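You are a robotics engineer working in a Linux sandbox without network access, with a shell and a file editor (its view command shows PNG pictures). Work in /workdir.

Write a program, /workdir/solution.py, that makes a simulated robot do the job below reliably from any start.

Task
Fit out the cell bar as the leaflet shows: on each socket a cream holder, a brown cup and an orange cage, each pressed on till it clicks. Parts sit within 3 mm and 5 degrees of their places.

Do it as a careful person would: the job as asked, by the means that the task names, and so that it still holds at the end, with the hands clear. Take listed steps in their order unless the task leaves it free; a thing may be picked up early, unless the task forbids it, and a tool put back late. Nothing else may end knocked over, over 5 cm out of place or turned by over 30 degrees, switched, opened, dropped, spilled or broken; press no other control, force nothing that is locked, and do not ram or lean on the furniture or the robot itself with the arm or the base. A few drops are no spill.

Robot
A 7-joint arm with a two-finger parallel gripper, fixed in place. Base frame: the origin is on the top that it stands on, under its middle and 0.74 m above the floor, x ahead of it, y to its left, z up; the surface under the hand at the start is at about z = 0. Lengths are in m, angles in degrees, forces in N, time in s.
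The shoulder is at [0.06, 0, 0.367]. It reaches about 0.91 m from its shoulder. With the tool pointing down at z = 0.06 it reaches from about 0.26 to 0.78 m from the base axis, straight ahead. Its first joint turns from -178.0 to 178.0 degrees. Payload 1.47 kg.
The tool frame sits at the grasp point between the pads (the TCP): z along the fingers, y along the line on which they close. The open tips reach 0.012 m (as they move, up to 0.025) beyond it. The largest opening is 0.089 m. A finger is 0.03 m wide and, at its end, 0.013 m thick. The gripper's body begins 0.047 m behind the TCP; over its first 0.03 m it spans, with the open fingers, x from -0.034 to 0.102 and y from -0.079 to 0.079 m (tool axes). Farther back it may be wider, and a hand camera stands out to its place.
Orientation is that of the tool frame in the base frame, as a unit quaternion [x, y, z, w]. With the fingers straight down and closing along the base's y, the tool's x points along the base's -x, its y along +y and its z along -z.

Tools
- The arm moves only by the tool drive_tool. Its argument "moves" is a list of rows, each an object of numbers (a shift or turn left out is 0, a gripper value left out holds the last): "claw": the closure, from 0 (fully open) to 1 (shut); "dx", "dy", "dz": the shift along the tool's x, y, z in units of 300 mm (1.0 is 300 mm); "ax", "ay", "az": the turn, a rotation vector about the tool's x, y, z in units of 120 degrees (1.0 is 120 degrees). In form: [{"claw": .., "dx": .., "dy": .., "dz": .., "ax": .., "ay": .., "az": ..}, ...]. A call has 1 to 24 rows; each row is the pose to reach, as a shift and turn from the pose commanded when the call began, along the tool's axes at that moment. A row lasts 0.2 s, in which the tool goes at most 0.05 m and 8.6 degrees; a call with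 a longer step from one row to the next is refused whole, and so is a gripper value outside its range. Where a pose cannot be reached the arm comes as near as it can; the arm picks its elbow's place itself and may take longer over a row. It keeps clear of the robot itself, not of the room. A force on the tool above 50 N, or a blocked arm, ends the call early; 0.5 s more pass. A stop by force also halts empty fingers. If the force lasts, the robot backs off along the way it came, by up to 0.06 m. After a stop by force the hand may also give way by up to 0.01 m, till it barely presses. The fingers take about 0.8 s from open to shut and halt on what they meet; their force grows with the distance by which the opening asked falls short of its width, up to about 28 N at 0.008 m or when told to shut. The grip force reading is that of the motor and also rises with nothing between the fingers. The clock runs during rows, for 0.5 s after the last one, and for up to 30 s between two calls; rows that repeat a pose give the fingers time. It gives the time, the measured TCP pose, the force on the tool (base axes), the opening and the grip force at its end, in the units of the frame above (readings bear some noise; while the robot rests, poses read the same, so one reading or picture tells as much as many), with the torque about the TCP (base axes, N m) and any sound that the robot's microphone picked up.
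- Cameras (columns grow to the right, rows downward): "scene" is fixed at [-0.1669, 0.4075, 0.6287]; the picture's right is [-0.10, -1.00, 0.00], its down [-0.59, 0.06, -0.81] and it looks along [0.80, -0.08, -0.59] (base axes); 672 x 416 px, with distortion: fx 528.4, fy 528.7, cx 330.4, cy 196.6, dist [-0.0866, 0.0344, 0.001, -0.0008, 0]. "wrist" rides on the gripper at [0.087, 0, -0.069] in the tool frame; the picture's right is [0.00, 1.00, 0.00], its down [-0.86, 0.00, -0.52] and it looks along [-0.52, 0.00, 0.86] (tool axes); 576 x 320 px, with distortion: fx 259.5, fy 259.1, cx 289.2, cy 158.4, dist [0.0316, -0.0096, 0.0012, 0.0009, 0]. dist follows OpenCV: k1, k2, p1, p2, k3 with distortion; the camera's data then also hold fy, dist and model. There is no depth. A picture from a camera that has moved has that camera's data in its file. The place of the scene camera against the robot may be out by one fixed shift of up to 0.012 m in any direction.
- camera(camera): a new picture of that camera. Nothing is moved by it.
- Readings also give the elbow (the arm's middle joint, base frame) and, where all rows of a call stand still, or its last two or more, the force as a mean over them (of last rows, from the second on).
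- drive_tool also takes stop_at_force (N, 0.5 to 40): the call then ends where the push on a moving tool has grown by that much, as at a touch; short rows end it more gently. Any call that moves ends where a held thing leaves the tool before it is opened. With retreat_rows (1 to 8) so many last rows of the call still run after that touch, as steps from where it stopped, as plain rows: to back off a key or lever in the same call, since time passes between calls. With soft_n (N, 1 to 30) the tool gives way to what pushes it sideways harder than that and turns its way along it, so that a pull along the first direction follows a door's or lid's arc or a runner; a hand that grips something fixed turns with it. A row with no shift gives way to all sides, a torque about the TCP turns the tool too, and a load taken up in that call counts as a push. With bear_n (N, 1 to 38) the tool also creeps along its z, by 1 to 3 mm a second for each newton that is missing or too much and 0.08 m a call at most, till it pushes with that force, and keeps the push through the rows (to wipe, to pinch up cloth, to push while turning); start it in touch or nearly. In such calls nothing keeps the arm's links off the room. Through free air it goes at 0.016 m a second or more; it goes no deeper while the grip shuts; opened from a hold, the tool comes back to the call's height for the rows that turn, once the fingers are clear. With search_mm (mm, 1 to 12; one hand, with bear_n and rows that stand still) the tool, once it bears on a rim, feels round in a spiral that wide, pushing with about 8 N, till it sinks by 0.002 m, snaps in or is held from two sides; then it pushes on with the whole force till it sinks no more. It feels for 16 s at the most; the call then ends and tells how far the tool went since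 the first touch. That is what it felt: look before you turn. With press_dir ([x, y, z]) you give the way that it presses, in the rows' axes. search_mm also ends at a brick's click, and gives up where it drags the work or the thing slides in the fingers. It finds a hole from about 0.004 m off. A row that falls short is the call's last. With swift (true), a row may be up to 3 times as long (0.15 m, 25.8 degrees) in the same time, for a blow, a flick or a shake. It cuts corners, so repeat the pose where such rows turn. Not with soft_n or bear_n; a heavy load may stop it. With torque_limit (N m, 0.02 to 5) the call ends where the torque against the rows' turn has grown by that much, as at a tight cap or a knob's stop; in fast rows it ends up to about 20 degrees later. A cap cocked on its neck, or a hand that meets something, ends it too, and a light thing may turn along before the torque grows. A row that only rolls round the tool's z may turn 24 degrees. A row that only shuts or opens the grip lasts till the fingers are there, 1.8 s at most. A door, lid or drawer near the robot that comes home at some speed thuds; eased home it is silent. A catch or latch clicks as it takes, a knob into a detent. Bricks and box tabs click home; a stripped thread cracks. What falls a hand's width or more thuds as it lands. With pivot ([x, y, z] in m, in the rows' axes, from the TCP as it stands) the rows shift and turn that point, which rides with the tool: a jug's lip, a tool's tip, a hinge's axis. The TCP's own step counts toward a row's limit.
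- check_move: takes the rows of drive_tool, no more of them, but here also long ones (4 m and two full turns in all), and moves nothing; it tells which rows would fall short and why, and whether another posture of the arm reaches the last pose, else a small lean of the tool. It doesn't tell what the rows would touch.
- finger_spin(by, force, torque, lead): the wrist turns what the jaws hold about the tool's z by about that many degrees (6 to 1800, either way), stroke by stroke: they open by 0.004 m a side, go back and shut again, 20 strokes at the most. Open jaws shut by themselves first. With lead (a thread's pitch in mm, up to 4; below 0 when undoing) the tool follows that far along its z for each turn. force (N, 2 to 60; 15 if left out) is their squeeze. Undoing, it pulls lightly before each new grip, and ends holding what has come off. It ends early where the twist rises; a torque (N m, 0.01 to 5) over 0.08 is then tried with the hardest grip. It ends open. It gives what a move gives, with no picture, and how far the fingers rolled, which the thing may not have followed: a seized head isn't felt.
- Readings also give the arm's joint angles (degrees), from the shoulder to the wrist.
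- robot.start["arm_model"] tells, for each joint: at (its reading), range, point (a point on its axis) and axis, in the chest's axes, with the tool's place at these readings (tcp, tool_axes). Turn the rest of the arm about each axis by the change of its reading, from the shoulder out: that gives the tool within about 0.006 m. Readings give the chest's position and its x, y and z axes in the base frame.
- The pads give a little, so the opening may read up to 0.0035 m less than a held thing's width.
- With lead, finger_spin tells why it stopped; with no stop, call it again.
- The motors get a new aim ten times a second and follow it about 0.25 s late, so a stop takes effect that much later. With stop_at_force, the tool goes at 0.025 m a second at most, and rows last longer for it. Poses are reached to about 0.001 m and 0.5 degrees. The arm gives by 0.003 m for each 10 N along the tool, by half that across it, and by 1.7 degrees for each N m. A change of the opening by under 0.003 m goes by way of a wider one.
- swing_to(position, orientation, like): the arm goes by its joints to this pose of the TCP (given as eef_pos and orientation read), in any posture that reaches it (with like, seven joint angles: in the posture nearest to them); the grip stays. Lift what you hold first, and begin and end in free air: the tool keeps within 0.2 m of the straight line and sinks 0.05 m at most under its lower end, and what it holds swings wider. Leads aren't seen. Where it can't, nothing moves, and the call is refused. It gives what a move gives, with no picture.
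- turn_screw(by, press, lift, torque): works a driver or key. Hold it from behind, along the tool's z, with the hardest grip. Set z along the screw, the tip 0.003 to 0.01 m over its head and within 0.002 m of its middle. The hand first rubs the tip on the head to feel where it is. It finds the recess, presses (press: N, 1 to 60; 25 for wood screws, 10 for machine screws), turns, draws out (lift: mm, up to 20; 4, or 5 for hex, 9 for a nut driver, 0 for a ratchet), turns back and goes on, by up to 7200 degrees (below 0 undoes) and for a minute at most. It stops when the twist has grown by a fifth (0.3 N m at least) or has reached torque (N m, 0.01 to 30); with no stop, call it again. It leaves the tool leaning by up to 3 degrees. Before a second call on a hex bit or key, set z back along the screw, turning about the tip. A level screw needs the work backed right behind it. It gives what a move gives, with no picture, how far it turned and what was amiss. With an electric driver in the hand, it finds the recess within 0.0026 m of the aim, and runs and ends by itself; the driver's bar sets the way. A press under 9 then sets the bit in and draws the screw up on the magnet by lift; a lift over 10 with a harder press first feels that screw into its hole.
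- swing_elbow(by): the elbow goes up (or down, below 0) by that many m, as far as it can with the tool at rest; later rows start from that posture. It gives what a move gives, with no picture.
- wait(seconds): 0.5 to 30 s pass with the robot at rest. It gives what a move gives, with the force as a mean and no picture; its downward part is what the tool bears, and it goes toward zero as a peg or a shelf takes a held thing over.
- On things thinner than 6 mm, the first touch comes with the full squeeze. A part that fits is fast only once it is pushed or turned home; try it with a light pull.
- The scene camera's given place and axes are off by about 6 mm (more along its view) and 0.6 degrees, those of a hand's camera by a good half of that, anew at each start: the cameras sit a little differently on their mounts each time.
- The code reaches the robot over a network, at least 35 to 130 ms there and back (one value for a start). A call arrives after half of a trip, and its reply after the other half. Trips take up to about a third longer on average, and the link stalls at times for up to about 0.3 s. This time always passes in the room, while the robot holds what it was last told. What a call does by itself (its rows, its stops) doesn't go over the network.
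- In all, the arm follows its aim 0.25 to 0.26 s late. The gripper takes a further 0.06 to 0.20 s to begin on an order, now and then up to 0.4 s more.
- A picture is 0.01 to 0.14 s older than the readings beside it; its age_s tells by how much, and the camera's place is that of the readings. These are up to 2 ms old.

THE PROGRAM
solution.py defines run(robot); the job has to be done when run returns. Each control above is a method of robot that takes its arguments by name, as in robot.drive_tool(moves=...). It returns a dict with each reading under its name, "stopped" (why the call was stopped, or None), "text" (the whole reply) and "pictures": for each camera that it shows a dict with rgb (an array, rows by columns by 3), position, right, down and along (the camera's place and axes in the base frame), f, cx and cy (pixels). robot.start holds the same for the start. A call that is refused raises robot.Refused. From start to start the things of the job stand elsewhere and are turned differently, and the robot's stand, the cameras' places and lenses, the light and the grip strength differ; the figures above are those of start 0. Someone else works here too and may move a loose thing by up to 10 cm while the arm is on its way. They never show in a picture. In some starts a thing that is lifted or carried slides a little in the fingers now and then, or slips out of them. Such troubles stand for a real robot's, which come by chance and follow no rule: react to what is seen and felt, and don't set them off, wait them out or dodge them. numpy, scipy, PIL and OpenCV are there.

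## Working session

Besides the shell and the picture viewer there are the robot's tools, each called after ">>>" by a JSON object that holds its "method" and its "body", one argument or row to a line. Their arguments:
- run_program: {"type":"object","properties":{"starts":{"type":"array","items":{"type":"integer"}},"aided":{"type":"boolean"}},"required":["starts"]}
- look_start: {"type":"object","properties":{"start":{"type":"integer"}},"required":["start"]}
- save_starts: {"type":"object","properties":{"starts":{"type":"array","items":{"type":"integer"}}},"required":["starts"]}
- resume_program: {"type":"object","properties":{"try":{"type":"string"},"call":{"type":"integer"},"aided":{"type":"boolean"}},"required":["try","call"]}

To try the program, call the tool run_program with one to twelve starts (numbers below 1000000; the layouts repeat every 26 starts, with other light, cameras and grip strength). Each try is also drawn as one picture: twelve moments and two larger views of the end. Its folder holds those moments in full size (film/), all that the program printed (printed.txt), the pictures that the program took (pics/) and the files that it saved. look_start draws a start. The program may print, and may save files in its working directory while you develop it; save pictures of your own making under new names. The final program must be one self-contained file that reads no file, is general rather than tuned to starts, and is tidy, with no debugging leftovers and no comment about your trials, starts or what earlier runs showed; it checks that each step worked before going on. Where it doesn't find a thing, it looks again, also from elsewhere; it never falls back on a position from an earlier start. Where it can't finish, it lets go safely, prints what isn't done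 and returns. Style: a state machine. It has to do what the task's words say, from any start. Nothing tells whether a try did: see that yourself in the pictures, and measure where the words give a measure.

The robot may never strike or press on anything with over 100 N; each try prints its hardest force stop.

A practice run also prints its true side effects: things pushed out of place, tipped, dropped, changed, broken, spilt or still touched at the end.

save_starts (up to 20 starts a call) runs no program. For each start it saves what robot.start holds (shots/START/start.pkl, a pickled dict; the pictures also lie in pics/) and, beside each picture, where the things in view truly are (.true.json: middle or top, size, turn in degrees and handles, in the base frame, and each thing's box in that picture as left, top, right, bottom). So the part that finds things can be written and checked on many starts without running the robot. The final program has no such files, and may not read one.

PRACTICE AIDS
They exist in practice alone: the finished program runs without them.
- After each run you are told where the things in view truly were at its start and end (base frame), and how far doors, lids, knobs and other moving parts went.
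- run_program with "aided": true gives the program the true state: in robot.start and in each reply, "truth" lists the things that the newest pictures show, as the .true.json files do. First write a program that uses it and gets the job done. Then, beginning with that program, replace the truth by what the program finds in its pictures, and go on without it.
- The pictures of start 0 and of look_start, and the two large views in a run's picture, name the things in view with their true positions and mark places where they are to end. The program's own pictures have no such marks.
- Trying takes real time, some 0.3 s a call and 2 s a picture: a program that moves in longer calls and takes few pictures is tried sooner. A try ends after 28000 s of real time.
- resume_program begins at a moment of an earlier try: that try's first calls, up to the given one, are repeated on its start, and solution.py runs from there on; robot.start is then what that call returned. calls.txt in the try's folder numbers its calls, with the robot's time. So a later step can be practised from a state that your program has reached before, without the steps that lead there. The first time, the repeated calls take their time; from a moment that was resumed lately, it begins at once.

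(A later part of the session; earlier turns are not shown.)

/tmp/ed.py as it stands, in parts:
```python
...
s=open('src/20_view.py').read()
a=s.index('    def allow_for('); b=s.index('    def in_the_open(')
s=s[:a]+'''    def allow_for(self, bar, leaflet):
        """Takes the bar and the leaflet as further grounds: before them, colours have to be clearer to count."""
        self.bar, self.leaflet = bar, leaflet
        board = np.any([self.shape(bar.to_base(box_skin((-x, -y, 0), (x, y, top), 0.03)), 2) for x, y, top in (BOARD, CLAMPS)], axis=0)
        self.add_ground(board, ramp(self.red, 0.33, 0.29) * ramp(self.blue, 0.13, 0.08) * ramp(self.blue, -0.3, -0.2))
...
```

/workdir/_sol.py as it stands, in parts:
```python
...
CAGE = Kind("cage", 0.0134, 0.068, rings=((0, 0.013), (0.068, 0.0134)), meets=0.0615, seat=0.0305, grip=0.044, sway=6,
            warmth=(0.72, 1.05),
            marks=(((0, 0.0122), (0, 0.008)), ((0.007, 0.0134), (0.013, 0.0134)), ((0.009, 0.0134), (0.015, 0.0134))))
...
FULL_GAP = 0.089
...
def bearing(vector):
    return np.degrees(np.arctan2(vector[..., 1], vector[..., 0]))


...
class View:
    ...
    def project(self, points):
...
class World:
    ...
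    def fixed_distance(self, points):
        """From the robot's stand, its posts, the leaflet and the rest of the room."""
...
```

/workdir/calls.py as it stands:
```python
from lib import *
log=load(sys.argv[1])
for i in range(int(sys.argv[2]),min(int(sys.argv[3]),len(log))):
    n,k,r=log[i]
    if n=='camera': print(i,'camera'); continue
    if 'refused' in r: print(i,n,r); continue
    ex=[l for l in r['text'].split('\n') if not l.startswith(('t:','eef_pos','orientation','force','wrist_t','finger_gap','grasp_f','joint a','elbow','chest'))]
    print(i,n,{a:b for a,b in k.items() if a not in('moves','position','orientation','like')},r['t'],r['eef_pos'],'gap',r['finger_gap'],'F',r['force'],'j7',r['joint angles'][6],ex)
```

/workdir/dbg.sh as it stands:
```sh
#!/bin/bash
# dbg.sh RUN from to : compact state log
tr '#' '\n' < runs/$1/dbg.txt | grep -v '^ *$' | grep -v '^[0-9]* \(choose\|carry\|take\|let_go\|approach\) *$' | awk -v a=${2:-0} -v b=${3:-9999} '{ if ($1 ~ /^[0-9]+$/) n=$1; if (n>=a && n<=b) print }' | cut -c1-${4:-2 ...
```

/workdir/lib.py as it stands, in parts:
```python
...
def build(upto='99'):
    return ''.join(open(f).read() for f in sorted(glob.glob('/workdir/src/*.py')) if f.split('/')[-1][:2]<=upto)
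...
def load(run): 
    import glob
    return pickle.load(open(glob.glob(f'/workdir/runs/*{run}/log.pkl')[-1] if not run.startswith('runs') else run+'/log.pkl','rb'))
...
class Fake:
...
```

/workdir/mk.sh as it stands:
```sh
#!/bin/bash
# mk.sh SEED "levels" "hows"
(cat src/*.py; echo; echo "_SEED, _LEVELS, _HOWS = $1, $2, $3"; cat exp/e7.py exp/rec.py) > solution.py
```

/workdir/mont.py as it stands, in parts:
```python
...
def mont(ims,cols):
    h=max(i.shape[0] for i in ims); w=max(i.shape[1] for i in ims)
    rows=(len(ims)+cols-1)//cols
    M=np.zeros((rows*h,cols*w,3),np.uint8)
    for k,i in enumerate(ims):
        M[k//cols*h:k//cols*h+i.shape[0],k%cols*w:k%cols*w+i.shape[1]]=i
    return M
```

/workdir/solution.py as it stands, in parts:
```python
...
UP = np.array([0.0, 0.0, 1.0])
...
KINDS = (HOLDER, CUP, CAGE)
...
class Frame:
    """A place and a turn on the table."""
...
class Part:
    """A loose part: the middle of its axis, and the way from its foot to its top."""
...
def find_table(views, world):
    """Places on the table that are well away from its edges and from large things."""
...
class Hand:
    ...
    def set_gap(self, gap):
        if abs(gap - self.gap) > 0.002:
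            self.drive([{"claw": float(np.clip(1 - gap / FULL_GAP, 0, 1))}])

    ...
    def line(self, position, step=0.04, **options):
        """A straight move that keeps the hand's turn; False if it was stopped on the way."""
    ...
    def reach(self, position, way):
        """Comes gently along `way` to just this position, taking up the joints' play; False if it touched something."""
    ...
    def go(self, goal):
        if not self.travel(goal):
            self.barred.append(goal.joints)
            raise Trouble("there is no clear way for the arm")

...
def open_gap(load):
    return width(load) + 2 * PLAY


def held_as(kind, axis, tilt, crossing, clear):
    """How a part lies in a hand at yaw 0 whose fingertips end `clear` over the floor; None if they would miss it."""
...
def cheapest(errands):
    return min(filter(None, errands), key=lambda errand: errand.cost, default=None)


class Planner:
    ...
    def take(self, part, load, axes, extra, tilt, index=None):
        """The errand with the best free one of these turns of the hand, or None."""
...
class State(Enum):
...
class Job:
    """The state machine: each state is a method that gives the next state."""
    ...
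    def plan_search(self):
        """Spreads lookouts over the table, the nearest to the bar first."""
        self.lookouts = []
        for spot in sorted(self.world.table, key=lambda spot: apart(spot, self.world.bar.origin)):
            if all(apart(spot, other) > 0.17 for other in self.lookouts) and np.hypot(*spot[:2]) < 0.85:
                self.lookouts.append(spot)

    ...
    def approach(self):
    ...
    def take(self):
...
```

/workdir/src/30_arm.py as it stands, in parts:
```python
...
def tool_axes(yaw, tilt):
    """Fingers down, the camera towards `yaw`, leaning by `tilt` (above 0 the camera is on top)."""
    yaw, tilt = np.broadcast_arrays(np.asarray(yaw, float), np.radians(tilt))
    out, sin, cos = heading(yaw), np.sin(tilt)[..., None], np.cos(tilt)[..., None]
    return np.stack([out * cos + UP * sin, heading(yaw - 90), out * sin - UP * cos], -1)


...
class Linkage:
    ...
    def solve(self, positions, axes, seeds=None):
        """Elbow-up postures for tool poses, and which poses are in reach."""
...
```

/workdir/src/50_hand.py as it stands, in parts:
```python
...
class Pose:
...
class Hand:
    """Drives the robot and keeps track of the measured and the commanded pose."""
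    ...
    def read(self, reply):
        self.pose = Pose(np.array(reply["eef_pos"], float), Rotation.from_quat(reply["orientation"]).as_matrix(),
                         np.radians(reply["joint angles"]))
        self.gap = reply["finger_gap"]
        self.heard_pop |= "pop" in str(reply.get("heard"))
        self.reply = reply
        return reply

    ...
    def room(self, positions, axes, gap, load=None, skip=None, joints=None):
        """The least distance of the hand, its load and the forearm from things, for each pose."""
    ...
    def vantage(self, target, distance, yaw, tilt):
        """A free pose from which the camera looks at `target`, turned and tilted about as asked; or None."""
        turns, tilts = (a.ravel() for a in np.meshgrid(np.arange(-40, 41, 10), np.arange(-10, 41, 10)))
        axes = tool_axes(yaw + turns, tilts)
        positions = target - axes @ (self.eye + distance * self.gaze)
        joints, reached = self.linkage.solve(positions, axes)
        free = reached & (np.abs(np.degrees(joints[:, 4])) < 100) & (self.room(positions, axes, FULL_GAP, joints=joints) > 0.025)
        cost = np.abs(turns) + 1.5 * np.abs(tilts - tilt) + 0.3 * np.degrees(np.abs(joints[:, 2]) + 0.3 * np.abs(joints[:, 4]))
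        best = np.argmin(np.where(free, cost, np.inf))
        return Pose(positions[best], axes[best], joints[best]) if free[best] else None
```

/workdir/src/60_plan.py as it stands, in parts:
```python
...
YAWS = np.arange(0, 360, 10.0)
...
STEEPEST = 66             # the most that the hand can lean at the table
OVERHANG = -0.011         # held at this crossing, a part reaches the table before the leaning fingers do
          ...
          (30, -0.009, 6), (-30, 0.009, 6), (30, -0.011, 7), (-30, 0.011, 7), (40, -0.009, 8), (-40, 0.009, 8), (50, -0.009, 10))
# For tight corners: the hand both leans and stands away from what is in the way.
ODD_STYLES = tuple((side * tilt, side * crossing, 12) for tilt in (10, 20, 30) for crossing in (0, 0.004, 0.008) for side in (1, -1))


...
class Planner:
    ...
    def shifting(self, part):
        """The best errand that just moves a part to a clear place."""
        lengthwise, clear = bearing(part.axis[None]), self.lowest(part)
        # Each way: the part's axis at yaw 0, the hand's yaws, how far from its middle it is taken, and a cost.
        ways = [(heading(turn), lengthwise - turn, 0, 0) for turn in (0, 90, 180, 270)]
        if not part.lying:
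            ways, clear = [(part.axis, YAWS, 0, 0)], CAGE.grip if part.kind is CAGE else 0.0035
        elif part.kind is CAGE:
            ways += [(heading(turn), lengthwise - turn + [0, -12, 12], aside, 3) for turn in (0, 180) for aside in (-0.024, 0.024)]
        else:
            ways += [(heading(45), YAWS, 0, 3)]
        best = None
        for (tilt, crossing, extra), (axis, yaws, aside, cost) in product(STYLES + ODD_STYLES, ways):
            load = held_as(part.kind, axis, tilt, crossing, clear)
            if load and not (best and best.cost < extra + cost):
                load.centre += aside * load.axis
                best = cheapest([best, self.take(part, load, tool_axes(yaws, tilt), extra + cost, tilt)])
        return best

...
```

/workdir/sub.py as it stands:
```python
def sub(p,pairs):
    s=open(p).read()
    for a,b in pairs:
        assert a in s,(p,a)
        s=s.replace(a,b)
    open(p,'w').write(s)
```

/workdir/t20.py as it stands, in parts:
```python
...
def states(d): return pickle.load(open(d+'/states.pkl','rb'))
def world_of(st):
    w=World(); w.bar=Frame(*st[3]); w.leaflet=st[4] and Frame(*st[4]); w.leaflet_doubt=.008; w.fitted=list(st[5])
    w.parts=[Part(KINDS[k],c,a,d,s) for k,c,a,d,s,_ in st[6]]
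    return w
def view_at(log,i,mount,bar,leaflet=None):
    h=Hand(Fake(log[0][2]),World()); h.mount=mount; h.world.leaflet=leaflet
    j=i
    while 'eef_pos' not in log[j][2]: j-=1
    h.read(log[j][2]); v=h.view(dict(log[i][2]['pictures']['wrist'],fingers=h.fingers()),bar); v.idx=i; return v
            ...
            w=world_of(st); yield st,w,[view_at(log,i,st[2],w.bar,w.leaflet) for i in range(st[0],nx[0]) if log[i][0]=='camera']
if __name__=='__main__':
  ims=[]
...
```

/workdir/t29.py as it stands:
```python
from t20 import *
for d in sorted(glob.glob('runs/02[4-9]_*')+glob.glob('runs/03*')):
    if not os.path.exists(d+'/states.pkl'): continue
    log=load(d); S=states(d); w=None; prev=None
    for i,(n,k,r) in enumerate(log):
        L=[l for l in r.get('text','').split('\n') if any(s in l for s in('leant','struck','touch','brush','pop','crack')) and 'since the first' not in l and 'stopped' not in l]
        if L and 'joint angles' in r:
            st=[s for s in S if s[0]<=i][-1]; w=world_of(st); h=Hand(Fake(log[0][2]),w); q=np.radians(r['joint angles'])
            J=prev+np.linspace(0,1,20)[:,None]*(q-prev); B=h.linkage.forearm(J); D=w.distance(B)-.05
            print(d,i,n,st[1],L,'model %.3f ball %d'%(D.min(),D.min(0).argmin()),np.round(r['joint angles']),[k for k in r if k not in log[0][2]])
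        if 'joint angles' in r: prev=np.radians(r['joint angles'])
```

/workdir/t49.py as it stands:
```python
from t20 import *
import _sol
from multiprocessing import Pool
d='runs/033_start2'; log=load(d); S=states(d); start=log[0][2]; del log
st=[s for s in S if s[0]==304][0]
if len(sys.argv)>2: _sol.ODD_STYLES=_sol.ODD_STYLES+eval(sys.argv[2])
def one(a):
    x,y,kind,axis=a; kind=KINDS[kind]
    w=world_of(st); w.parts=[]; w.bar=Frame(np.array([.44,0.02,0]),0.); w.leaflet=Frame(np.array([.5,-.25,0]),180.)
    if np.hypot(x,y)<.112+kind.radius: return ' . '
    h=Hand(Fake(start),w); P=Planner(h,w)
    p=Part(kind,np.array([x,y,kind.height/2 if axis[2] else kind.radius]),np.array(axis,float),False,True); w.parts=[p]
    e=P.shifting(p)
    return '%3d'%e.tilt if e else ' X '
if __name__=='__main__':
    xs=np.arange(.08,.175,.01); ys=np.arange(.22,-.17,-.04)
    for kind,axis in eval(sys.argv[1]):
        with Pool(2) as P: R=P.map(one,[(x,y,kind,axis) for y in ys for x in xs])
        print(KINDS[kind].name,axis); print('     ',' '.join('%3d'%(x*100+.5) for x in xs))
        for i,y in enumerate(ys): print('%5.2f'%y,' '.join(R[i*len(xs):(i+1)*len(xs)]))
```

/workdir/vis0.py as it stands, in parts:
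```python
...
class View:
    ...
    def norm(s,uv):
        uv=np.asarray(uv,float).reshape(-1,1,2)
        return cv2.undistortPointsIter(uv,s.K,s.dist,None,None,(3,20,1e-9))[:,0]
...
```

```bash
cd /workdir; PYTHONPATH=. python - <<'E'
from sub import sub
sub('src/60_plan.py',[
("""# For tight corners: the hand both leans and stands away from what is in the way.
ODD_STYLES = tuple((side * tilt, side * crossing, 12) for tilt in (10, 20, 30) for crossing in (0, 0.004, 0.008) for side in (1, -1))
""","""# For tight corners: the hand both leans and stands away from what is in the way, or it reaches in under it.
ODD_STYLES = (*((side * tilt, side * crossing, 12) for tilt in (10, 20, 30) for crossing in (0, 0.004, 0.008) for side in (1, -1)),
              (50, -0.012, 13), (58, OVERHANG, 13), (STEEPEST, OVERHANG, 13), (STEEPEST, -0.014, 14))
"""),
("""        if not part.lying:
            ways, clear = [(part.axis, YAWS, 0, 0)], CAGE.grip if part.kind is CAGE else 0.0035
        elif part.kind is CAGE:
""","""        if not part.lying:
            ways, clear = [(part.axis, YAWS, 0, 0)], CAGE.grip if part.kind is CAGE else 0.0035
            ways += [(part.axis, YAWS, 0.028 * part.axis[2], 3)] if part.kind is CAGE else []
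        elif part.kind is CAGE:
""")])
sub('src/50_hand.py',[
('''        """A free pose from which the camera looks at `target`, turned and tilted about as asked; or None."""
        turns, tilts = (a.ravel() for a in np.meshgrid(np.arange(-40, 41, 10), np.arange(-10, 41, 10)))
        axes = tool_axes(yaw + turns, tilts)
        positions = target - axes @ (self.eye + distance * self.gaze)
        joints, reached = self.linkage.solve(positions, axes)
        free = reached & (np.abs(np.degrees(joints[:, 4])) < 100) & (self.room(positions, axes, FULL_GAP, joints=joints) > 0.025)
        cost = np.abs(turns) + 1.5 * np.abs(tilts - tilt) + 0.3 * np.degrees(np.abs(joints[:, 2]) + 0.3 * np.abs(joints[:, 4]))
        best = np.argmin(np.where(free, cost, np.inf))
        return Pose(positions[best], axes[best], joints[best]) if free[best] else None
''','''        """A free pose from which the camera looks at `target`, about as asked or from a little farther off; or None."""
        turns, tilts = (a.ravel() for a in np.meshgrid(np.arange(-40, 41, 10), np.arange(-10, 41, 10)))
        axes = tool_axes(yaw + turns, tilts)
        for farther in (0, 0.05, 0.1):
            positions = target - axes @ (self.eye + (distance + farther) * self.gaze)
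            joints, reached = self.linkage.solve(positions, axes)
            angles = np.abs(np.degrees(joints))
            free = reached & (angles[:, 4] < 100) & (self.room(positions, axes, FULL_GAP, joints=joints) > 0.025)
            cost = np.abs(turns) + 1.5 * np.abs(tilts - tilt) + 0.3 * angles[:, 2] + 0.09 * angles[:, 4]
            best = np.argmin(np.where(free, cost, np.inf))
            if free[best]:
                return Pose(positions[best], axes[best], joints[best])
        return None
''')])
E
export OMP_NUM_THREADS=1;  python t49.py "[(2,(0,0,1)),(2,(0,1,0))]"; ls exp; cat > t51.py <<'E'
from t20 import *
d='runs/033_start2'; log=load(d); S=states(d); start=log[0][2]
st=[s for s in S if s[0]==304][0]
w=world_of(st); h=Hand(Fake(start),w)
for place in ([.128,.125,.007],[.1,.14,.007],[.13,0,.007],[.11,-.1,.007]):
  place=np.array(place)
  for t in (-135,-45,45,135):
    p=h.vantage(place,.2,bearing(place)+t,-10)
    if p:
        eye=p.position+p.axes@h.eye; line=place+np.linspace(.02,1,60)[:,None]*(eye-place)
        print(place,t,eye.round(2),np.linalg.norm(eye-place).round(2),np.degrees(p.joints).round(),'sight',w.fixed_distance(line).min().round(3))
E
python t51.py
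```

```text
cage (0, 0, 1)
        8   9  10  11  12  13  14  15  16  17
 0.22 -40 -40 -40 -40 -40 -40 -10 -10 -10 -10
 0.18  X   X   X   X   66  50 -40 -30 -30 -20
 0.14  X   X   X   X   66  50 -40 -30 -30 -20
 0.10  X   X   X   X   X   50 -40 -40 -30 -30
 0.06  .   .   .   .   X   50 -40 -30 -30 -30
 0.02  .   .   .   .   .   50 -30 -30 -40 -30
-0.02  .   .   .   .   .   50 -40 -40 -30 -30
-0.06  .   .   .   .   X   50 -40 -40 -30 -30
-0.10  X   X   X   X   66  50 -40 -40 -30 -30
-0.14 -30 -30 -30 -30 -30 -30 -20 -20 -20 -20
cage (0, 1, 0)
        8   9  10  11  12  13  14  15  16  17
 0.22 -20 -20 -20 -20 -20 -20 -20 -20 -10 -20
 0.18  66  66  66  66  66  50  40  40 -30 -20
 0.14  X   X   X   66  58  50  40  40 -30 -20
 0.10  X   X   X   X   58  50  40  40 -30 -30
 0.06  .   .   .   .   X   50  40  40 -30 -30
 0.02  .   .   .   .   .   X   50  50  40  40
-0.02  .   .   .   .   .   X   50 -30 -30 -30
-0.06  .   .   .   .   X   50  40  40 -30 -30
-0.10 -40 -40 -40 -40 -40  50  40  40 -30 -30
-0.14 -20 -20 -20 -20 -20 -20 -20 -20 -30 -20
base.py
e1.py
e2.py
e3.py
e4.py
e5.py
e6.py
e7.py
e8.py
e9.py
rec.py
[0.128 0.125 0.007] -135 [0.13 0.12 0.26] 0.25 [ 75. -12.   0. 162.  -8.  59. 172.] sight -0.013
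[0.128 0.125 0.007] -45 [0.31 0.19 0.23] 0.3 [ 42. -26.  -0. 168.   5.  48.  19.] sight 0.022
[0.128 0.125 0.007] 45 [0.13 0.32 0.23] 0.3 [ 75. -24.   0. 166.  -3.  48. -12.] sight -0.012
[0.128 0.125 0.007] 135 [0.17 0.12 0.25] 0.25 [  25.   -2.    0.  158.   18.   63. -168.] sight -0.003
[0.1   0.14  0.007] -135 [0.1  0.14 0.26] 0.25 [ 84. -11.   2. 162.  -7.  59. 172.] sight -0.017
[0.1   0.14  0.007] -45 [0.27 0.24 0.23] 0.3 [ 53. -26.  -0. 167.   5.  48.  20.] sight 0.005
[0.1   0.14  0.007] 45 [0.07 0.33 0.23] 0.3 [ 86. -23.   0. 165.  -3.  48. -11.] sight -0.01
[0.1   0.14  0.007] 135 [0.1  0.14 0.26] 0.25 [  57.  -12.   -0.  163.   10.   59. -170.] sight -0.017
[0.13  0.    0.007] -135 [0.16 0.03 0.3 ] 0.3 [ 29. -19.   5. 162.  -6.  76. 172.] sight -0.003
[0.13  0.    0.007] 135 [ 0.16 -0.03  0.3 ] 0.3 [ -29.  -19.   -6.  162.    5.   76. -172.] sight -0.003
[ 0.11  -0.1    0.007] -135 [ 0.15 -0.1   0.25] 0.25 [-21.  -7.   0. 163. -17.  62. 170.] sight -0.016
[ 0.11  -0.1    0.007] 45 [ 0.07 -0.12  0.3 ] 0.3 [-121.  -23.   -0.  166.   17.   75. -164.] sight -0.017
[ 0.11  -0.1    0.007] 135 [ 0.11 -0.09  0.31] 0.3 [ -62.  -28.  -10.  164.   -1.   73. -172.] sight -0.018
```

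```bash
cd /workdir; PYTHONPATH=. python - <<'E'
from sub import sub
sub('src/50_hand.py',[
('''        """A free pose from which the camera looks at `target`, about as asked or from a little farther off; or None."""
        turns, tilts = (a.ravel() for a in np.meshgrid(np.arange(-40, 41, 10), np.arange(-10, 41, 10)))
        axes = tool_axes(yaw + turns, tilts)
        for farther in (0, 0.05, 0.1):
            positions = target - axes @ (self.eye + (distance + farther) * self.gaze)
            joints, reached = self.linkage.solve(positions, axes)
            angles = np.abs(np.degrees(joints))
            free = reached & (angles[:, 4] < 100) & (self.room(positions, axes, FULL_GAP, joints=joints) > 0.025)
''','''        """A free pose from which the camera sees `target`, about as asked or else farther off and flatter; or None."""
        for farther, steepest in ((0, 40), (0.03, 70), (0.1, 70)):
            turns, tilts = (a.ravel() for a in np.meshgrid(np.arange(-40, 41, 10), np.arange(-10, steepest + 1, 10)))
            axes = tool_axes(yaw + turns, tilts)
            rays = axes @ self.gaze * (distance + farther)
            positions = target - rays - axes @ self.eye
            joints, reached = self.linkage.solve(positions, axes)
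            angles = np.abs(np.degrees(joints))
            sight = self.world.fixed_distance(target - np.linspace(0.15, 1, 24)[:, None, None] * rays).min(axis=0)
            free = reached & (angles[:, 4] < 100) & (sight > 0.004) & (self.room(positions, axes, FULL_GAP, joints=joints) > 0.025)
''')])
E
python t51.py
cat > mkres.py <<'E'
# mkres.py RUN CALL : dev build that takes over the job's state at that call and begins with RECOVER
from t20 import *
d='runs/'+sys.argv[1]; S=states(d); log=load(d); n=int(sys.argv[2])
st=[s for s in S if s[0]>=n][0]; w=world_of(st)
k=next(s for s in S if s[1]=='choose')
V=[view_at(log,i,k[2],w.bar,w.leaflet) for i in range(k[0]) if log[i][0]=='camera' and 'wrist' in log[i][2]['pictures']]
tab=find_table(V,world_of(k))
import base64
blob=base64.b64encode(pickle.dumps((st,tab.astype(np.float32)))).decode()
open('solution.py','w').write(build()+f'''

import pickle as _pk, base64 as _b64
def _fb(self):
    st, tab = _pk.loads(_b64.b64decode("{blob}")); w = self.world
    w.bar = Frame(*st[3]); w.leaflet = Frame(*st[4]); w.leaflet_doubt = .008; w.fitted = list(st[5]); w.table = tab.astype(float)
    w.parts = [Part(KINDS[k], c, a, d, s) for k, c, a, d, s, _ in st[6]]
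    self.hand.mount = st[2]; self.surveyed = True; self.level = min(w.fitted); w.handled = set(KINDS[:self.level + 1]); self.plan_search()
    return State.INSPECT
Job.find_bar = _fb
'''+open('exp/rec.py').read())
print(st[0],st[1],st[5])
E
python mkres.py 033_start2 299; sed -n 290,303p runs/033_start2/calls.txt | cut -c1-100
```

```text
[0.128 0.125 0.007] -135 [0.2  0.25 0.27] 0.3 [  41.   32.   20.  116.   -6.   94. -172.] sight 0.005
[0.128 0.125 0.007] -45 [0.31 0.19 0.23] 0.3 [ 42. -26.  -0. 168.   5.  48.  19.] sight 0.022
[0.128 0.125 0.007] 45 [0.2  0.31 0.23] 0.3 [ 66. -22.   0. 164.  -1.  48.  -3.] sight 0.006
[0.128 0.125 0.007] 135 [0.2  0.12 0.22] 0.23 [  17.   16.    4.  147.   17.   66. -172.] sight 0.007
[0.1   0.14  0.007] -45 [0.27 0.24 0.23] 0.3 [ 53. -26.  -0. 167.   5.  48.  20.] sight 0.005
[0.1   0.14  0.007] 135 [0.24 0.16 0.19] 0.23 [  21.   42.    6.  123.   14.   83. -172.] sight 0.006
[0.13  0.    0.007] -135 [0.2  0.02 0.22] 0.23 [ 41.  15. -28. 151.   4.  66. 172.] sight 0.008
[0.13  0.    0.007] 135 [ 0.2  -0.02  0.22] 0.23 [ -42.   15.   28.  151.   -5.   66. -172.] sight 0.008
[ 0.11  -0.1    0.007] -135 [ 0.25 -0.09  0.27] 0.3 [ -7.  19.  -6. 136. -12.  84. 172.] sight 0.003
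[ 0.11  -0.1    0.007] 135 [ 0.07 -0.24  0.27] 0.3 [-107.   23.   10.  129.    6.   87. -172.] sight 0.002
299 inspect [2, 2, 2, 1, 1]
290 535.1 s camera
291 539.5 s drive_tool
292 540.6 s drive_tool
293 541.5 s drive_tool
294 542.7 s drive_tool
295 543.9 s drive_tool
296 546.4 s wait
297 547.4 s drive_tool
298 549.1 s drive_tool
299 552.2 s swing_to
300 553.7 s drive_tool
301 553.8 s camera
302 559.3 s swing_to
303 559.4 s camera
```

>>> {"method": "resume_program", "body": {
  "try": "033_start2",
  "call": 298
}}

```text
start 2: the program crashed; ended at 556 s after 0 calls; force stops 0; side effects: none; picture: runs/034_start2/film.png
truly, at the start (base frame, m): cup holder middle [0.4, -0.165, 0.008], turned 106.0 degrees; cell cup middle [0.542, -0.171, 0.008], turned 106.0 degrees; queen cage middle [0.566, 0.072, 0.034], turned 57.0 degrees; cup holder middle [0.544, -0.11, 0.008], turned -92.0 degrees; cell cup middle [0.461, 0.071, 0.008], turned 21.0 degrees; queen cage middle [0.383, -0.078, 0.034], turned 127.0 degrees; cup holder middle [0.274, 0.097, 0.008], turned 162.0 degrees; cell cup middle [0.27, 0.049, 0.008], turned 110.0 degrees; queen cage middle [0.458, -0.168, 0.034], turned 171.0 degrees; cup holder middle [0.352, -0.166, 0.008], turned -96.0 degrees; queen cage middle [0.388, 0.068, 0.034], turned 132.0 degrees; cup holder middle [0.332, 0.102, 0.008], turned 99.0 degrees; cell cup middle [0.193, 0.11, 0.008], turned -166.0 degrees; queen cage middle [0.29, -0.188, 0.034], turned 171.0 degrees; cell bar leaflet middle [0.411, -0.333, 0.133], turned -180.0 degrees
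truly, at the end (base frame, m): cup holder middle [0.34, -0.025, 0.044], turned 146.0 degrees; cell cup middle [0.29, -0.025, 0.054], turned 126.0 degrees; queen cage middle [0.566, 0.072, 0.034], turned 57.0 degrees; cup holder middle [0.24, -0.025, 0.044], turned -51.0 degrees; cell cup middle [0.24, -0.025, 0.054], turned 41.0 degrees; queen cage middle [0.383, -0.079, 0.034], turned 128.0 degrees; cup holder middle [0.39, -0.025, 0.044], turned 62.0 degrees; cell cup middle [0.47, 0.088, 0.008], turned 113.0 degrees; queen cage middle [0.458, -0.168, 0.034], turned 171.0 degrees; cup holder middle [0.29, -0.025, 0.044], turned -77.0 degrees; cell cup middle [0.34, -0.025, 0.054], turned -123.0 degrees; queen cage middle [0.388, 0.068, 0.034], turned 132.0 degrees; cup holder middle [0.416, -0.081, 0.008], turned -126.0 degrees; cell cup middle [0.193, 0.111, 0.008], turned -166.0 degrees; queen cage middle [0.29, -0.188, 0.034], turned 171.0 degrees

real 0 s cpu 0 s
Traceback (most recent call last):
  File "solution.py", line 1648, in run
    _run(rec)
    ~~~~^^^^^
  File "solution.py", line 1590, in run
    Job(robot).run()
    ~~~^^^^^^^
  File "solution.py", line 1267, in __init__
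    self.hand = Hand(robot, self.world)
                ~~~~^^^^^^^^^^^^^^^^^^^
  File "solution.py", line 834, in __init__
    wrist = robot.start["pictures"]["wrist"]
            ~~~~~~~~~~~~~~~~~~~~~~~^^^^^^^^^
KeyError: 'wrist'
```

```bash
cd /workdir; cat > exp/e10.py <<'E'


# dev only: before each level, stow one of its parts under the plate and forget it
_CAP = (1000, 1800)
_choose = Job.choose
def _stow(job, kind, rng):
    h, w, P = job.hand, job.world, job.planner
    load = held_as(kind, UP, 58, -0.011, 0.016 if kind is CAGE else 0.0035)
    e = cheapest(P.take(p, load, tool_axes(YAWS, 58), 0, 58) for p in w.parts if p.kind is kind and not p.doubtful)
    if not e: return print('\n!! no stow grip')
    for _ in range(30):
        spot = np.array([0.141 - rng.uniform(-0.004, 0.012 if kind is CAGE else 0.03), rng.uniform(-0.11, 0.19), kind.height / 2 + 0.001])
        t = np.hypot(*spot[:2]) > 0.13 and P.take(Part(kind, spot), load, tool_axes(YAWS, 58), 0, 58)
        if t: break
    else: return print('\n!! no stow place')
    job.errand = e
    if job.approach() is not State.TAKE: return
    job.take()
    h.go(t.hover); h.reach(t.pose.position, t.pose.axes[:, 2]); print('\n!! stowed', kind.name, spot.round(3))
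    h.load = None; h.set_gap(open_gap(load)); h.line(t.hover.position, 0.02)
def _ch(self):
    if not hasattr(self, 'stowed'):
        self.stowed = set(); self.rng = np.random.default_rng(int(np.asarray(self.robot.start['pictures']['wrist']['rgb'], np.int64).sum()))
    if self.surveyed and self.level < 3 and self.level not in self.stowed:
        self.stowed.add(self.level); _stow(self, KINDS[self.level], self.rng)
    return _choose(self)
Job.choose = _ch
E
cat src/*.py exp/e10.py exp/rec.py > solution.py
```

```text
(no output)
```

>>> {"method": "run_program", "body": {
  "starts": [2,9,17]
}}

```text
start 2: the program ran to its end; ended at 823 s after 452 calls; force stops 0; side effects: none; picture: runs/035_start2/film.png
truly, at the start (base frame, m): cup holder middle [0.4, -0.165, 0.008], turned 106.0 degrees; cell cup middle [0.542, -0.171, 0.008], turned 106.0 degrees; queen cage middle [0.566, 0.072, 0.034], turned 57.0 degrees; cup holder middle [0.544, -0.11, 0.008], turned -92.0 degrees; cell cup middle [0.461, 0.071, 0.008], turned 21.0 degrees; queen cage middle [0.383, -0.078, 0.034], turned 127.0 degrees; cup holder middle [0.274, 0.097, 0.008], turned 162.0 degrees; cell cup middle [0.27, 0.049, 0.008], turned 110.0 degrees; queen cage middle [0.458, -0.168, 0.034], turned 171.0 degrees; cup holder middle [0.352, -0.166, 0.008], turned -96.0 degrees; queen cage middle [0.388, 0.068, 0.034], turned 132.0 degrees; cup holder middle [0.332, 0.102, 0.008], turned 99.0 degrees; cell cup middle [0.193, 0.11, 0.008], turned -166.0 degrees; queen cage middle [0.29, -0.188, 0.034], turned 171.0 degrees; cell bar leaflet middle [0.411, -0.333, 0.133], turned -180.0 degrees
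truly, at the end (base frame, m): queen cage middle [0.44, -0.025, 0.065], turned -30.0 degrees; queen cage middle [0.39, -0.025, 0.065], turned 136.0 degrees; queen cage middle [0.24, -0.025, 0.065], turned -160.0 degrees; queen cage middle [0.34, -0.025, 0.065], turned 112.0 degrees; queen cage middle [0.29, -0.025, 0.065], turned -159.0 degrees; cell bar leaflet middle [0.411, -0.333, 0.133], turned -180.0 degrees
!! stowed holder [0.143 0.08  0.009]
!! stowed cup [0.111 0.128 0.008]
!! stowed cage [ 0.143 -0.098  0.035]
All five holders, cups and cages are on.
real 803 s cpu 77 s

start 9: the program ran to its end; ended at 887 s after 495 calls; force stops 0; side effects: none; picture: runs/035_start9/film.png
truly, at the start (base frame, m): cup holder middle [0.677, 0.205, 0.008], turned -38.0 degrees; cell cup middle [0.401, 0.236, 0.008], turned -37.0 degrees; queen cage middle [0.451, -0.047, 0.034], turned -56.0 degrees; cup holder middle [0.606, -0.006, 0.008], turned 115.0 degrees; cell cup middle [0.542, -0.052, 0.008], turned 2.0 degrees; queen cage middle [0.215, 0.063, 0.034], turned 80.0 degrees; cup holder middle [0.647, 0.044, 0.008], turned -135.0 degrees; cell cup middle [0.32, -0.041, 0.008], turned 69.0 degrees; queen cage middle [0.331, 0.181, 0.034], turned -21.0 degrees; cup holder middle [0.632, 0.175, 0.008], turned -55.0 degrees; cell cup middle [0.407, 0.135, 0.008], turned 13.0 degrees; queen cage middle [0.442, 0.007, 0.034], turned 7.0 degrees; cup holder middle [0.472, 0.223, 0.008], turned 137.0 degrees; cell cup middle [0.65, 0.114, 0.008], turned 128.0 degrees; queen cage middle [0.364, -0.035, 0.034], turned -13.0 degrees
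truly, at the end (base frame, m): queen cage middle [0.44, 0.075, 0.065], turned -37.0 degrees; queen cage middle [0.49, 0.075, 0.065], turned 60.0 degrees; queen cage middle [0.54, 0.075, 0.065], turned -67.0 degrees; queen cage middle [0.39, 0.075, 0.065], turned -22.0 degrees; queen cage middle [0.34, 0.075, 0.065], turned 7.0 degrees; cell bar leaflet middle [0.508, -0.226, 0.133], turned -173.0 degrees
CHOOSE: the fingers closed to 0.1 mm, but not on a loose holder
!! stowed cup [0.135 0.186 0.008]
!! stowed cage [ 0.14  -0.047  0.035]
All five holders, cups and cages are on.
real 844 s cpu 65 s

start 17: the program ran to its end; ended at 684 s after 388 calls; force stops 0; side effects: cell cage3 on the floor; picture: runs/035_start17/film.png
truly, at the start (base frame, m): cup holder middle [0.49, -0.177, 0.008], turned -172.0 degrees; cell cup middle [0.305, 0.062, 0.008], turned 121.0 degrees; queen cage middle [0.533, 0.081, 0.034], turned 180.0 degrees; cup holder middle [0.579, -0.15, 0.008], turned -18.0 degrees; cell cup middle [0.37, -0.11, 0.008], turned -41.0 degrees; queen cage middle [0.337, 0.141, 0.034], turned 102.0 degrees; cup holder middle [0.309, -0.098, 0.008], turned 62.0 degrees; cell cup middle [0.662, 0.039, 0.008], turned -149.0 degrees; queen cage middle [0.649, -0.064, 0.034], turned -108.0 degrees; cup holder middle [0.292, 0.112, 0.008], turned -37.0 degrees; cell cup middle [0.464, -0.105, 0.008], turned -23.0 degrees; queen cage middle [0.367, 0.043, 0.034], turned -128.0 degrees; cup holder middle [0.424, -0.094, 0.008], turned -169.0 degrees; cell cup middle [0.209, -0.109, 0.008], turned -172.0 degrees; queen cage middle [0.221, -0.176, 0.034], turned 97.0 degrees; cell bar leaflet middle [0.466, -0.364, 0.133], turned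 -169.0 degrees
truly, at the end (base frame, m): queen cage middle [0.29, -0.025, 0.065], turned 79.0 degrees; queen cage middle [0.34, -0.025, 0.065], turned 73.0 degrees; cup holder middle [0.49, -0.025, 0.044], turned -88.0 degrees; queen cage middle [0.097, 0.153, -0.726], turned 123.0 degrees; queen cage middle [0.39, -0.025, 0.065], turned -137.0 degrees; cell cup middle [0.49, -0.025, 0.054], turned -162.0 degrees; queen cage middle [0.44, -0.025, 0.065], turned 136.0 degrees; cell bar leaflet middle [0.466, -0.364, 0.133], turned -169.0 degrees
!! stowed holder [ 0.125 -0.068  0.009]
CHOOSE: the fingers closed to 0.0 mm, but not on a loose cup
!! stowed cage [0.143 0.18  0.035]
Not done: cage 5
real 678 s cpu 63 s
```

```bash
cd /workdir; ./dbg.sh 035_start17 | grep -v 'press miss\|search *$\|-> [0-9]' | cut -c1-200; echo;  ./dbg.sh 035_start9 | grep -v 'press miss\|search *$\|-> [0-9]' | cut -c1-200; python t29.py | grep '/03[345]'
```

```text
1 find_bar  
4 survey [-0.0022 -0.0003 -0.0002  0.0018 -0.0035  0.0014] Frame(origin=array([ 0.39041585, -0.02543922,  0.        ]), angle=np.float64(0.00648366977888498)) [5, 5, 5] [] 
!! stowed holder [ 0.125 -0.068  0.009]
-holder(0.309,-0.099,0.008 up?) 
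51 search +holder(0.129,-0.071,0.009 ly-142?) 
55 study +holder(0.124,-0.069,0.008 up) -holder(0.129,-0.071,0.009 ly-142?) 
143 inspect  
151 take CHOOSE: the fingers closed to 0.0 mm, but not on a loose cup
156 recover  
159 inspect +cup(0.637,0.108,0.007 up?) -cup(0.662,0.039,0.007 up?) 
164 study +cup(0.637,0.108,0.007 up) -cup(0.637,0.108,0.007 up?) 
246 inspect  
!! stowed cage [0.143 0.18  0.035]
-cage(0.649,-0.065,0.034 up?) 
388 choose No cage is to be found.
388 park  Not done: cage 5

1 find_bar  
3 survey [ 0.0006  0.0011  0.0003 -0.0019 -0.0054 -0.0022] Frame(origin=array([0.43960106, 0.0750567 , 0.        ]), angle=np.float64(-0.03067719836584053)) [5, 5, 5] [] 
22 take CHOOSE: the fingers closed to 0.1 mm, but not on a loose holder
27 recover  
30 inspect +holder(0.486,0.147,0.008 up?) -holder(0.472,0.224,0.008 up?) 
35 study +holder(0.486,0.146,0.008 up) -holder(0.486,0.147,0.008 up?) 
115 inspect  
!! stowed cup [0.135 0.186 0.008]
-cup(0.650,0.115,0.007 up?) 
154 search +cup(0.134,0.186,0.007 up?) 
158 study +cup(0.133,0.186,0.007 up) -cup(0.134,0.186,0.007 up?) 
  cup(0.133,0.186,0.007 up) -> None tilt -40/-40 x 0.009 cost 12.6  
233 put_down 
240 study +cup(0.408,0.216,0.007 up) -cup(0.408,0.216,0.007 up?) 
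265 inspect  
!! stowed cage [ 0.14  -0.047  0.035]
-cage(0.330,0.181,0.034 up?) 
291 search +cage(0.120,-0.054,0.013 ly18?) 
295 study -cage(0.120,-0.054,0.013 ly18?) 
311 search +cage(0.138,-0.046,0.034 up?) 
315 study -cage(0.138,-0.046,0.034 up?) 
367 approach +cage(0.115,-0.048,0.013 ly2?) 
382 study +cage(0.144,-0.047,0.034 down) -cage(0.115,-0.048,0.013 ly2?) 
  cage(0.144,-0.047,0.034 down) -> None tilt -40/-40 x 0.000 cost 11.4  
409 put_down 
416 study +cage(0.404,-0.046,0.013 ly-180) -cage(0.410,-0.046,0.034 down?) 
  cage(0.404,-0.046,0.013 ly-180) -> None tilt 0/0 x 0.000 cost 0.1  
433 put_down 
440 study +cage(0.439,-0.046,0.013 ly-180) -cage(0.439,-0.045,0.013 ly180?) 
  cage(0.439,-0.046,0.013 ly-180) -> None tilt -18/66 x -0.012 cost 2.8  
459 put_down 
465 study +cage(0.412,-0.044,0.034 up) -cage(0.409,-0.044,0.034 up?) 
490 inspect  
495 park  All five holders, cups and cages are on.
```

```bash
cd /workdir; python calls.py 035_start17 256 272 | cut -c1-260; python calls.py 035_start9 275 290 | cut -c1-260; cat > t52.py <<'E'
from t20 import *
def crops(d,P,a,b,size=110,z=2):
    log=load(d); S=states(d); st=S[-1]; w=world_of(st); ims=[]
    for i in range(a,b):
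        if log[i][0]=='camera':
            v=view_at(log,i,st[2],w.bar,w.leaflet); c=v.project(np.array(P))
            if 0<c[0]<576 and 0<c[1]<320:
                im=cv2.resize(cv2.getRectSubPix(v.rgb,(size,size),tuple(map(float,c))),None,fx=z,fy=z,interpolation=cv2.INTER_CUBIC)
                im=np.clip(im*1.3,0,255).astype(np.uint8).copy(); cv2.putText(im,str(i),(5,20),0,.6,(255,255,0),1); ims.append(im)
    return ims
if __name__=='__main__':
    ims=crops('runs/'+sys.argv[1],eval(sys.argv[2]),int(sys.argv[3]),int(sys.argv[4]))
    cv2.imwrite('v/a.png',mont(ims[:24],6)[...,::-1])
E
python t52.py 035_start9 "[.14,-.047,.03]" 283 395
```

```text
256 drive_tool {} 464.7 [0.6517, -0.0508, 0.0423] gap 0.0267 F [0.1, -0.6, 0.0] j7 137.6 ['mean force: [-0.23, -0.26, 0.09]', "joints allow a turn about the tool's z of: [40.0, -320.0]"]
257 drive_tool {} 466.9 [0.6688, 0.0497, 0.1049] gap 0.0267 F [0.2, 0.3, -0.4] j7 131.2 ["joints allow a turn about the tool's z of: [50.0, -310.0]"]
258 swing_to {'refused': 'it found no way there; nothing moved'}
259 swing_to {'refused': 'it found no way there; nothing moved'}
260 swing_to {'refused': 'it found no way there; nothing moved'}
261 swing_to {'refused': 'it found no way there; nothing moved'}
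262 swing_to {} 469.8 [0.4485, 0.0335, 0.2095] gap 0.0267 F [0.3, -0.3, 0.3] j7 150.2 []
263 swing_to {'refused': 'it found no way there; nothing moved'}
264 swing_to {'refused': 'it found no way there; nothing moved'}
265 swing_to {'refused': 'it found no way there; nothing moved'}
266 swing_to {} 472.5 [0.3918, 0.0637, 0.1603] gap 0.0267 F [-0.3, -0.1, 0.4] j7 70.9 []
267 swing_to {'refused': 'it found no way there; nothing moved'}
268 swing_to {} 475.8 [0.3141, 0.125, 0.16] gap 0.0267 F [-0.1, -0.5, 0.3] j7 -49.8 []
269 swing_to {} 478.9 [0.2573, 0.2011, 0.1067] gap 0.0267 F [-0.4, -0.2, -1.2] j7 -170.2 []
270 drive_tool {'stop_at_force': 6} 484.3 [0.1624, 0.1827, 0.0474] gap 0.0267 F [-1.1, 0.5, 1.0] j7 -172.5 ["joints allow a turn about the tool's z of: [360.0, -70.0]"]
271 drive_tool {} 485.3 [0.1561, 0.1825, 0.0428] gap 0.0262 F [0.2, 0.2, 0.1] j7 -171.9 ["joints allow a turn about the tool's z of: [360.0, -70.0]"]
275 drive_tool {} 494.2 [0.3326, 0.1943, 0.0421] gap 0.0399 F [0.6, -0.4, 0.9] j7 166.6 ["joints allow a turn about the tool's z of: [70.0, -360.0]"]
276 drive_tool {} 495.4 [0.3326, 0.1943, 0.0421] gap 0.0264 F [-0.1, 0.1, 0.1] j7 166.6 ['mean force: [0.04, 0.13, -0.01]', "joints allow a turn about the tool's z of: [70.0, -360.0]"]
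277 drive_tool {} 497.6 [0.3504, 0.295, 0.1049] gap 0.0264 F [0.1, 0.4, 0.8] j7 163.2 ["joints allow a turn about the tool's z of: [60.0, -360.0]"]
278 swing_to {} 499.2 [0.3651, 0.0853, 0.1602] gap 0.0264 F [0.6, 0.6, -0.3] j7 169.7 []
279 swing_to {} 501.2 [0.2568, -0.0479, 0.1063] gap 0.0264 F [0.5, -0.4, 0.1] j7 171.4 []
280 drive_tool {'stop_at_force': 6} 506.6 [0.1615, -0.0502, 0.0453] gap 0.0264 F [3.3, 0.5, -0.2] j7 167.9 ["joints allow a turn about the tool's z of: [60.0, -360.0]"]
281 drive_tool {} 507.6 [0.1533, -0.0469, 0.0429] gap 0.0264 F [0.6, 0.0, -1.5] j7 167.1 ["joints allow a turn about the tool's z of: [40.0, -40.0]"]
282 drive_tool {} 508.6 [0.1533, -0.0468, 0.0431] gap 0.0264 F [-3.2, -0.1, -4.4] j7 167.1 ["joints allow a turn about the tool's z of: [40.0, -40.0]"]
283 drive_tool {} 511.0 [0.1531, -0.046, 0.0429] gap 0.0391 F [-0.3, -0.2, -0.7] j7 166.7 ['mean force: [-0.02, 0.14, -0.03]', "joints allow a turn about the tool's z of: [20.0, -20.0]"]
284 drive_tool {} 513.2 [0.2567, -0.047, 0.1068] gap 0.0391 F [0.5, 0.1, -0.3] j7 168.3 ["joints allow a turn about the tool's z of: [70.0, -360.0]"]
285 swing_to {} 514.9 [0.3558, -0.033, 0.1603] gap 0.0391 F [1.2, 0.1, -0.4] j7 126.1 []
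286 swing_to {} 516.4 [0.4367, 0.0774, 0.1789] gap 0.0391 F [0.1, 0.6, 0.5] j7 87.0 []
287 drive_tool {} 517.8 [0.4363, 0.0772, 0.1787] gap 0.0885 F [0.5, 0.0, 0.1] j7 87.4 ['mean force: [0.02, 0.05, 0.0]', "joints allow a turn about the tool's z of: [90.0, -260.0]"]
288 camera
289 swing_to {} 522.1 [0.437, 0.072, 0.1791] gap 0.0885 F [-0.2, 0.0, 0.7] j7 -83.1 []
```

View /workdir/v/a.png

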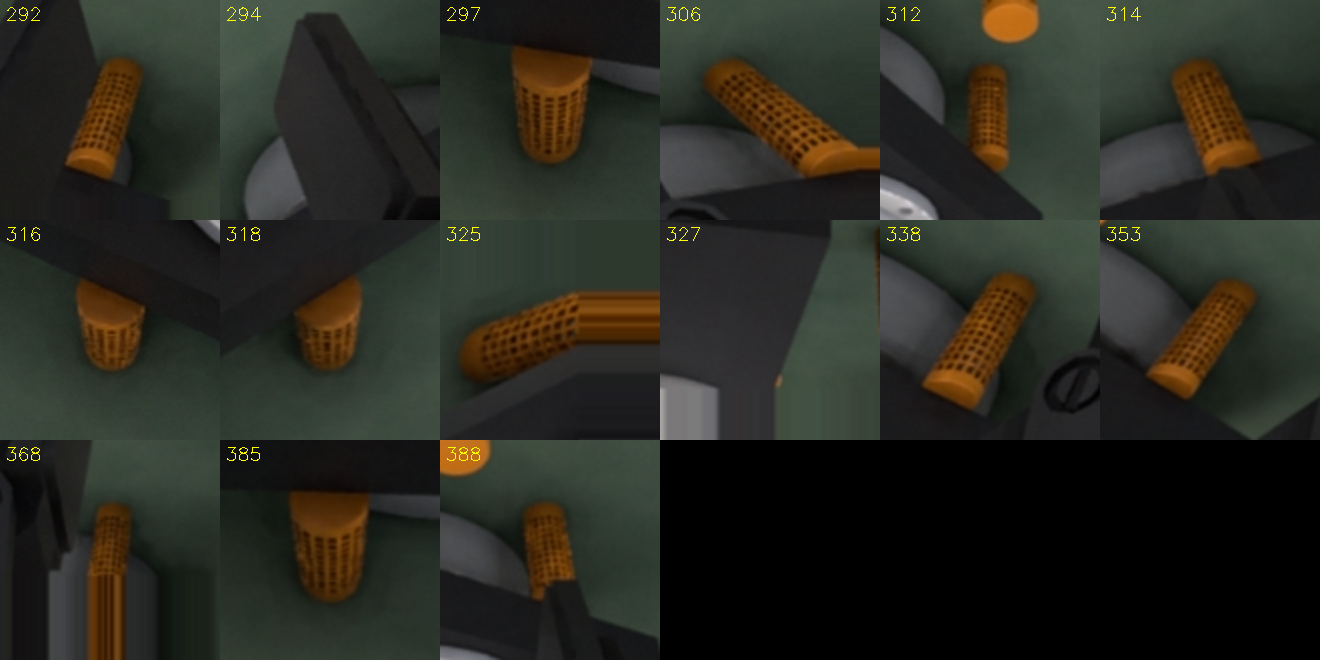

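```bash
cd /workdir; export OMP_NUM_THREADS=1; timeout 560 python t31.py 2>&1 | tail -30 | cut -c1-170; ./mk.sh 11 "(0,1,2)" "('fly','above','mid','lift','fly')"
```

```text
0 n15 25s tot 4 
1 n14 24s tot 13 
2 n14 27s tot 35 
3 n15 28s tot 12 
4 n15 22s tot 7 
5 n15 31s tot 35 cage t-30 c7.1 | cage t-30 c7.0
6 n15 25s tot 8 
7 n15 27s tot 18 cup t-30 c9.6
8 n15 23s tot 2 
9 n15 27s tot 9 
10 n15 27s tot 10 
11 n15 28s tot 15 
12 n15 26s tot 14 
13 n15 25s tot 18 cup t-30 c8.1
14 n15 26s tot 11 
15 n15 32s tot 35 cage t-30 c8.8
16 n15 34s tot 34 cup t-30 c7.7 | cup FREE[0.208 0.015] t-20 c4.0
17 n15 34s tot 24 
18 n15 31s tot 18 
19 n15 22s tot 8 
20 n15 23s tot 9 
21 n15 30s tot 7 cup FREE[0.801 0.37 ] t40 c8.7
22 n15 26s tot 5 
23 n15 30s tot 17 
24 n15 26s tot 19 
25 n15 28s tot 13 
```

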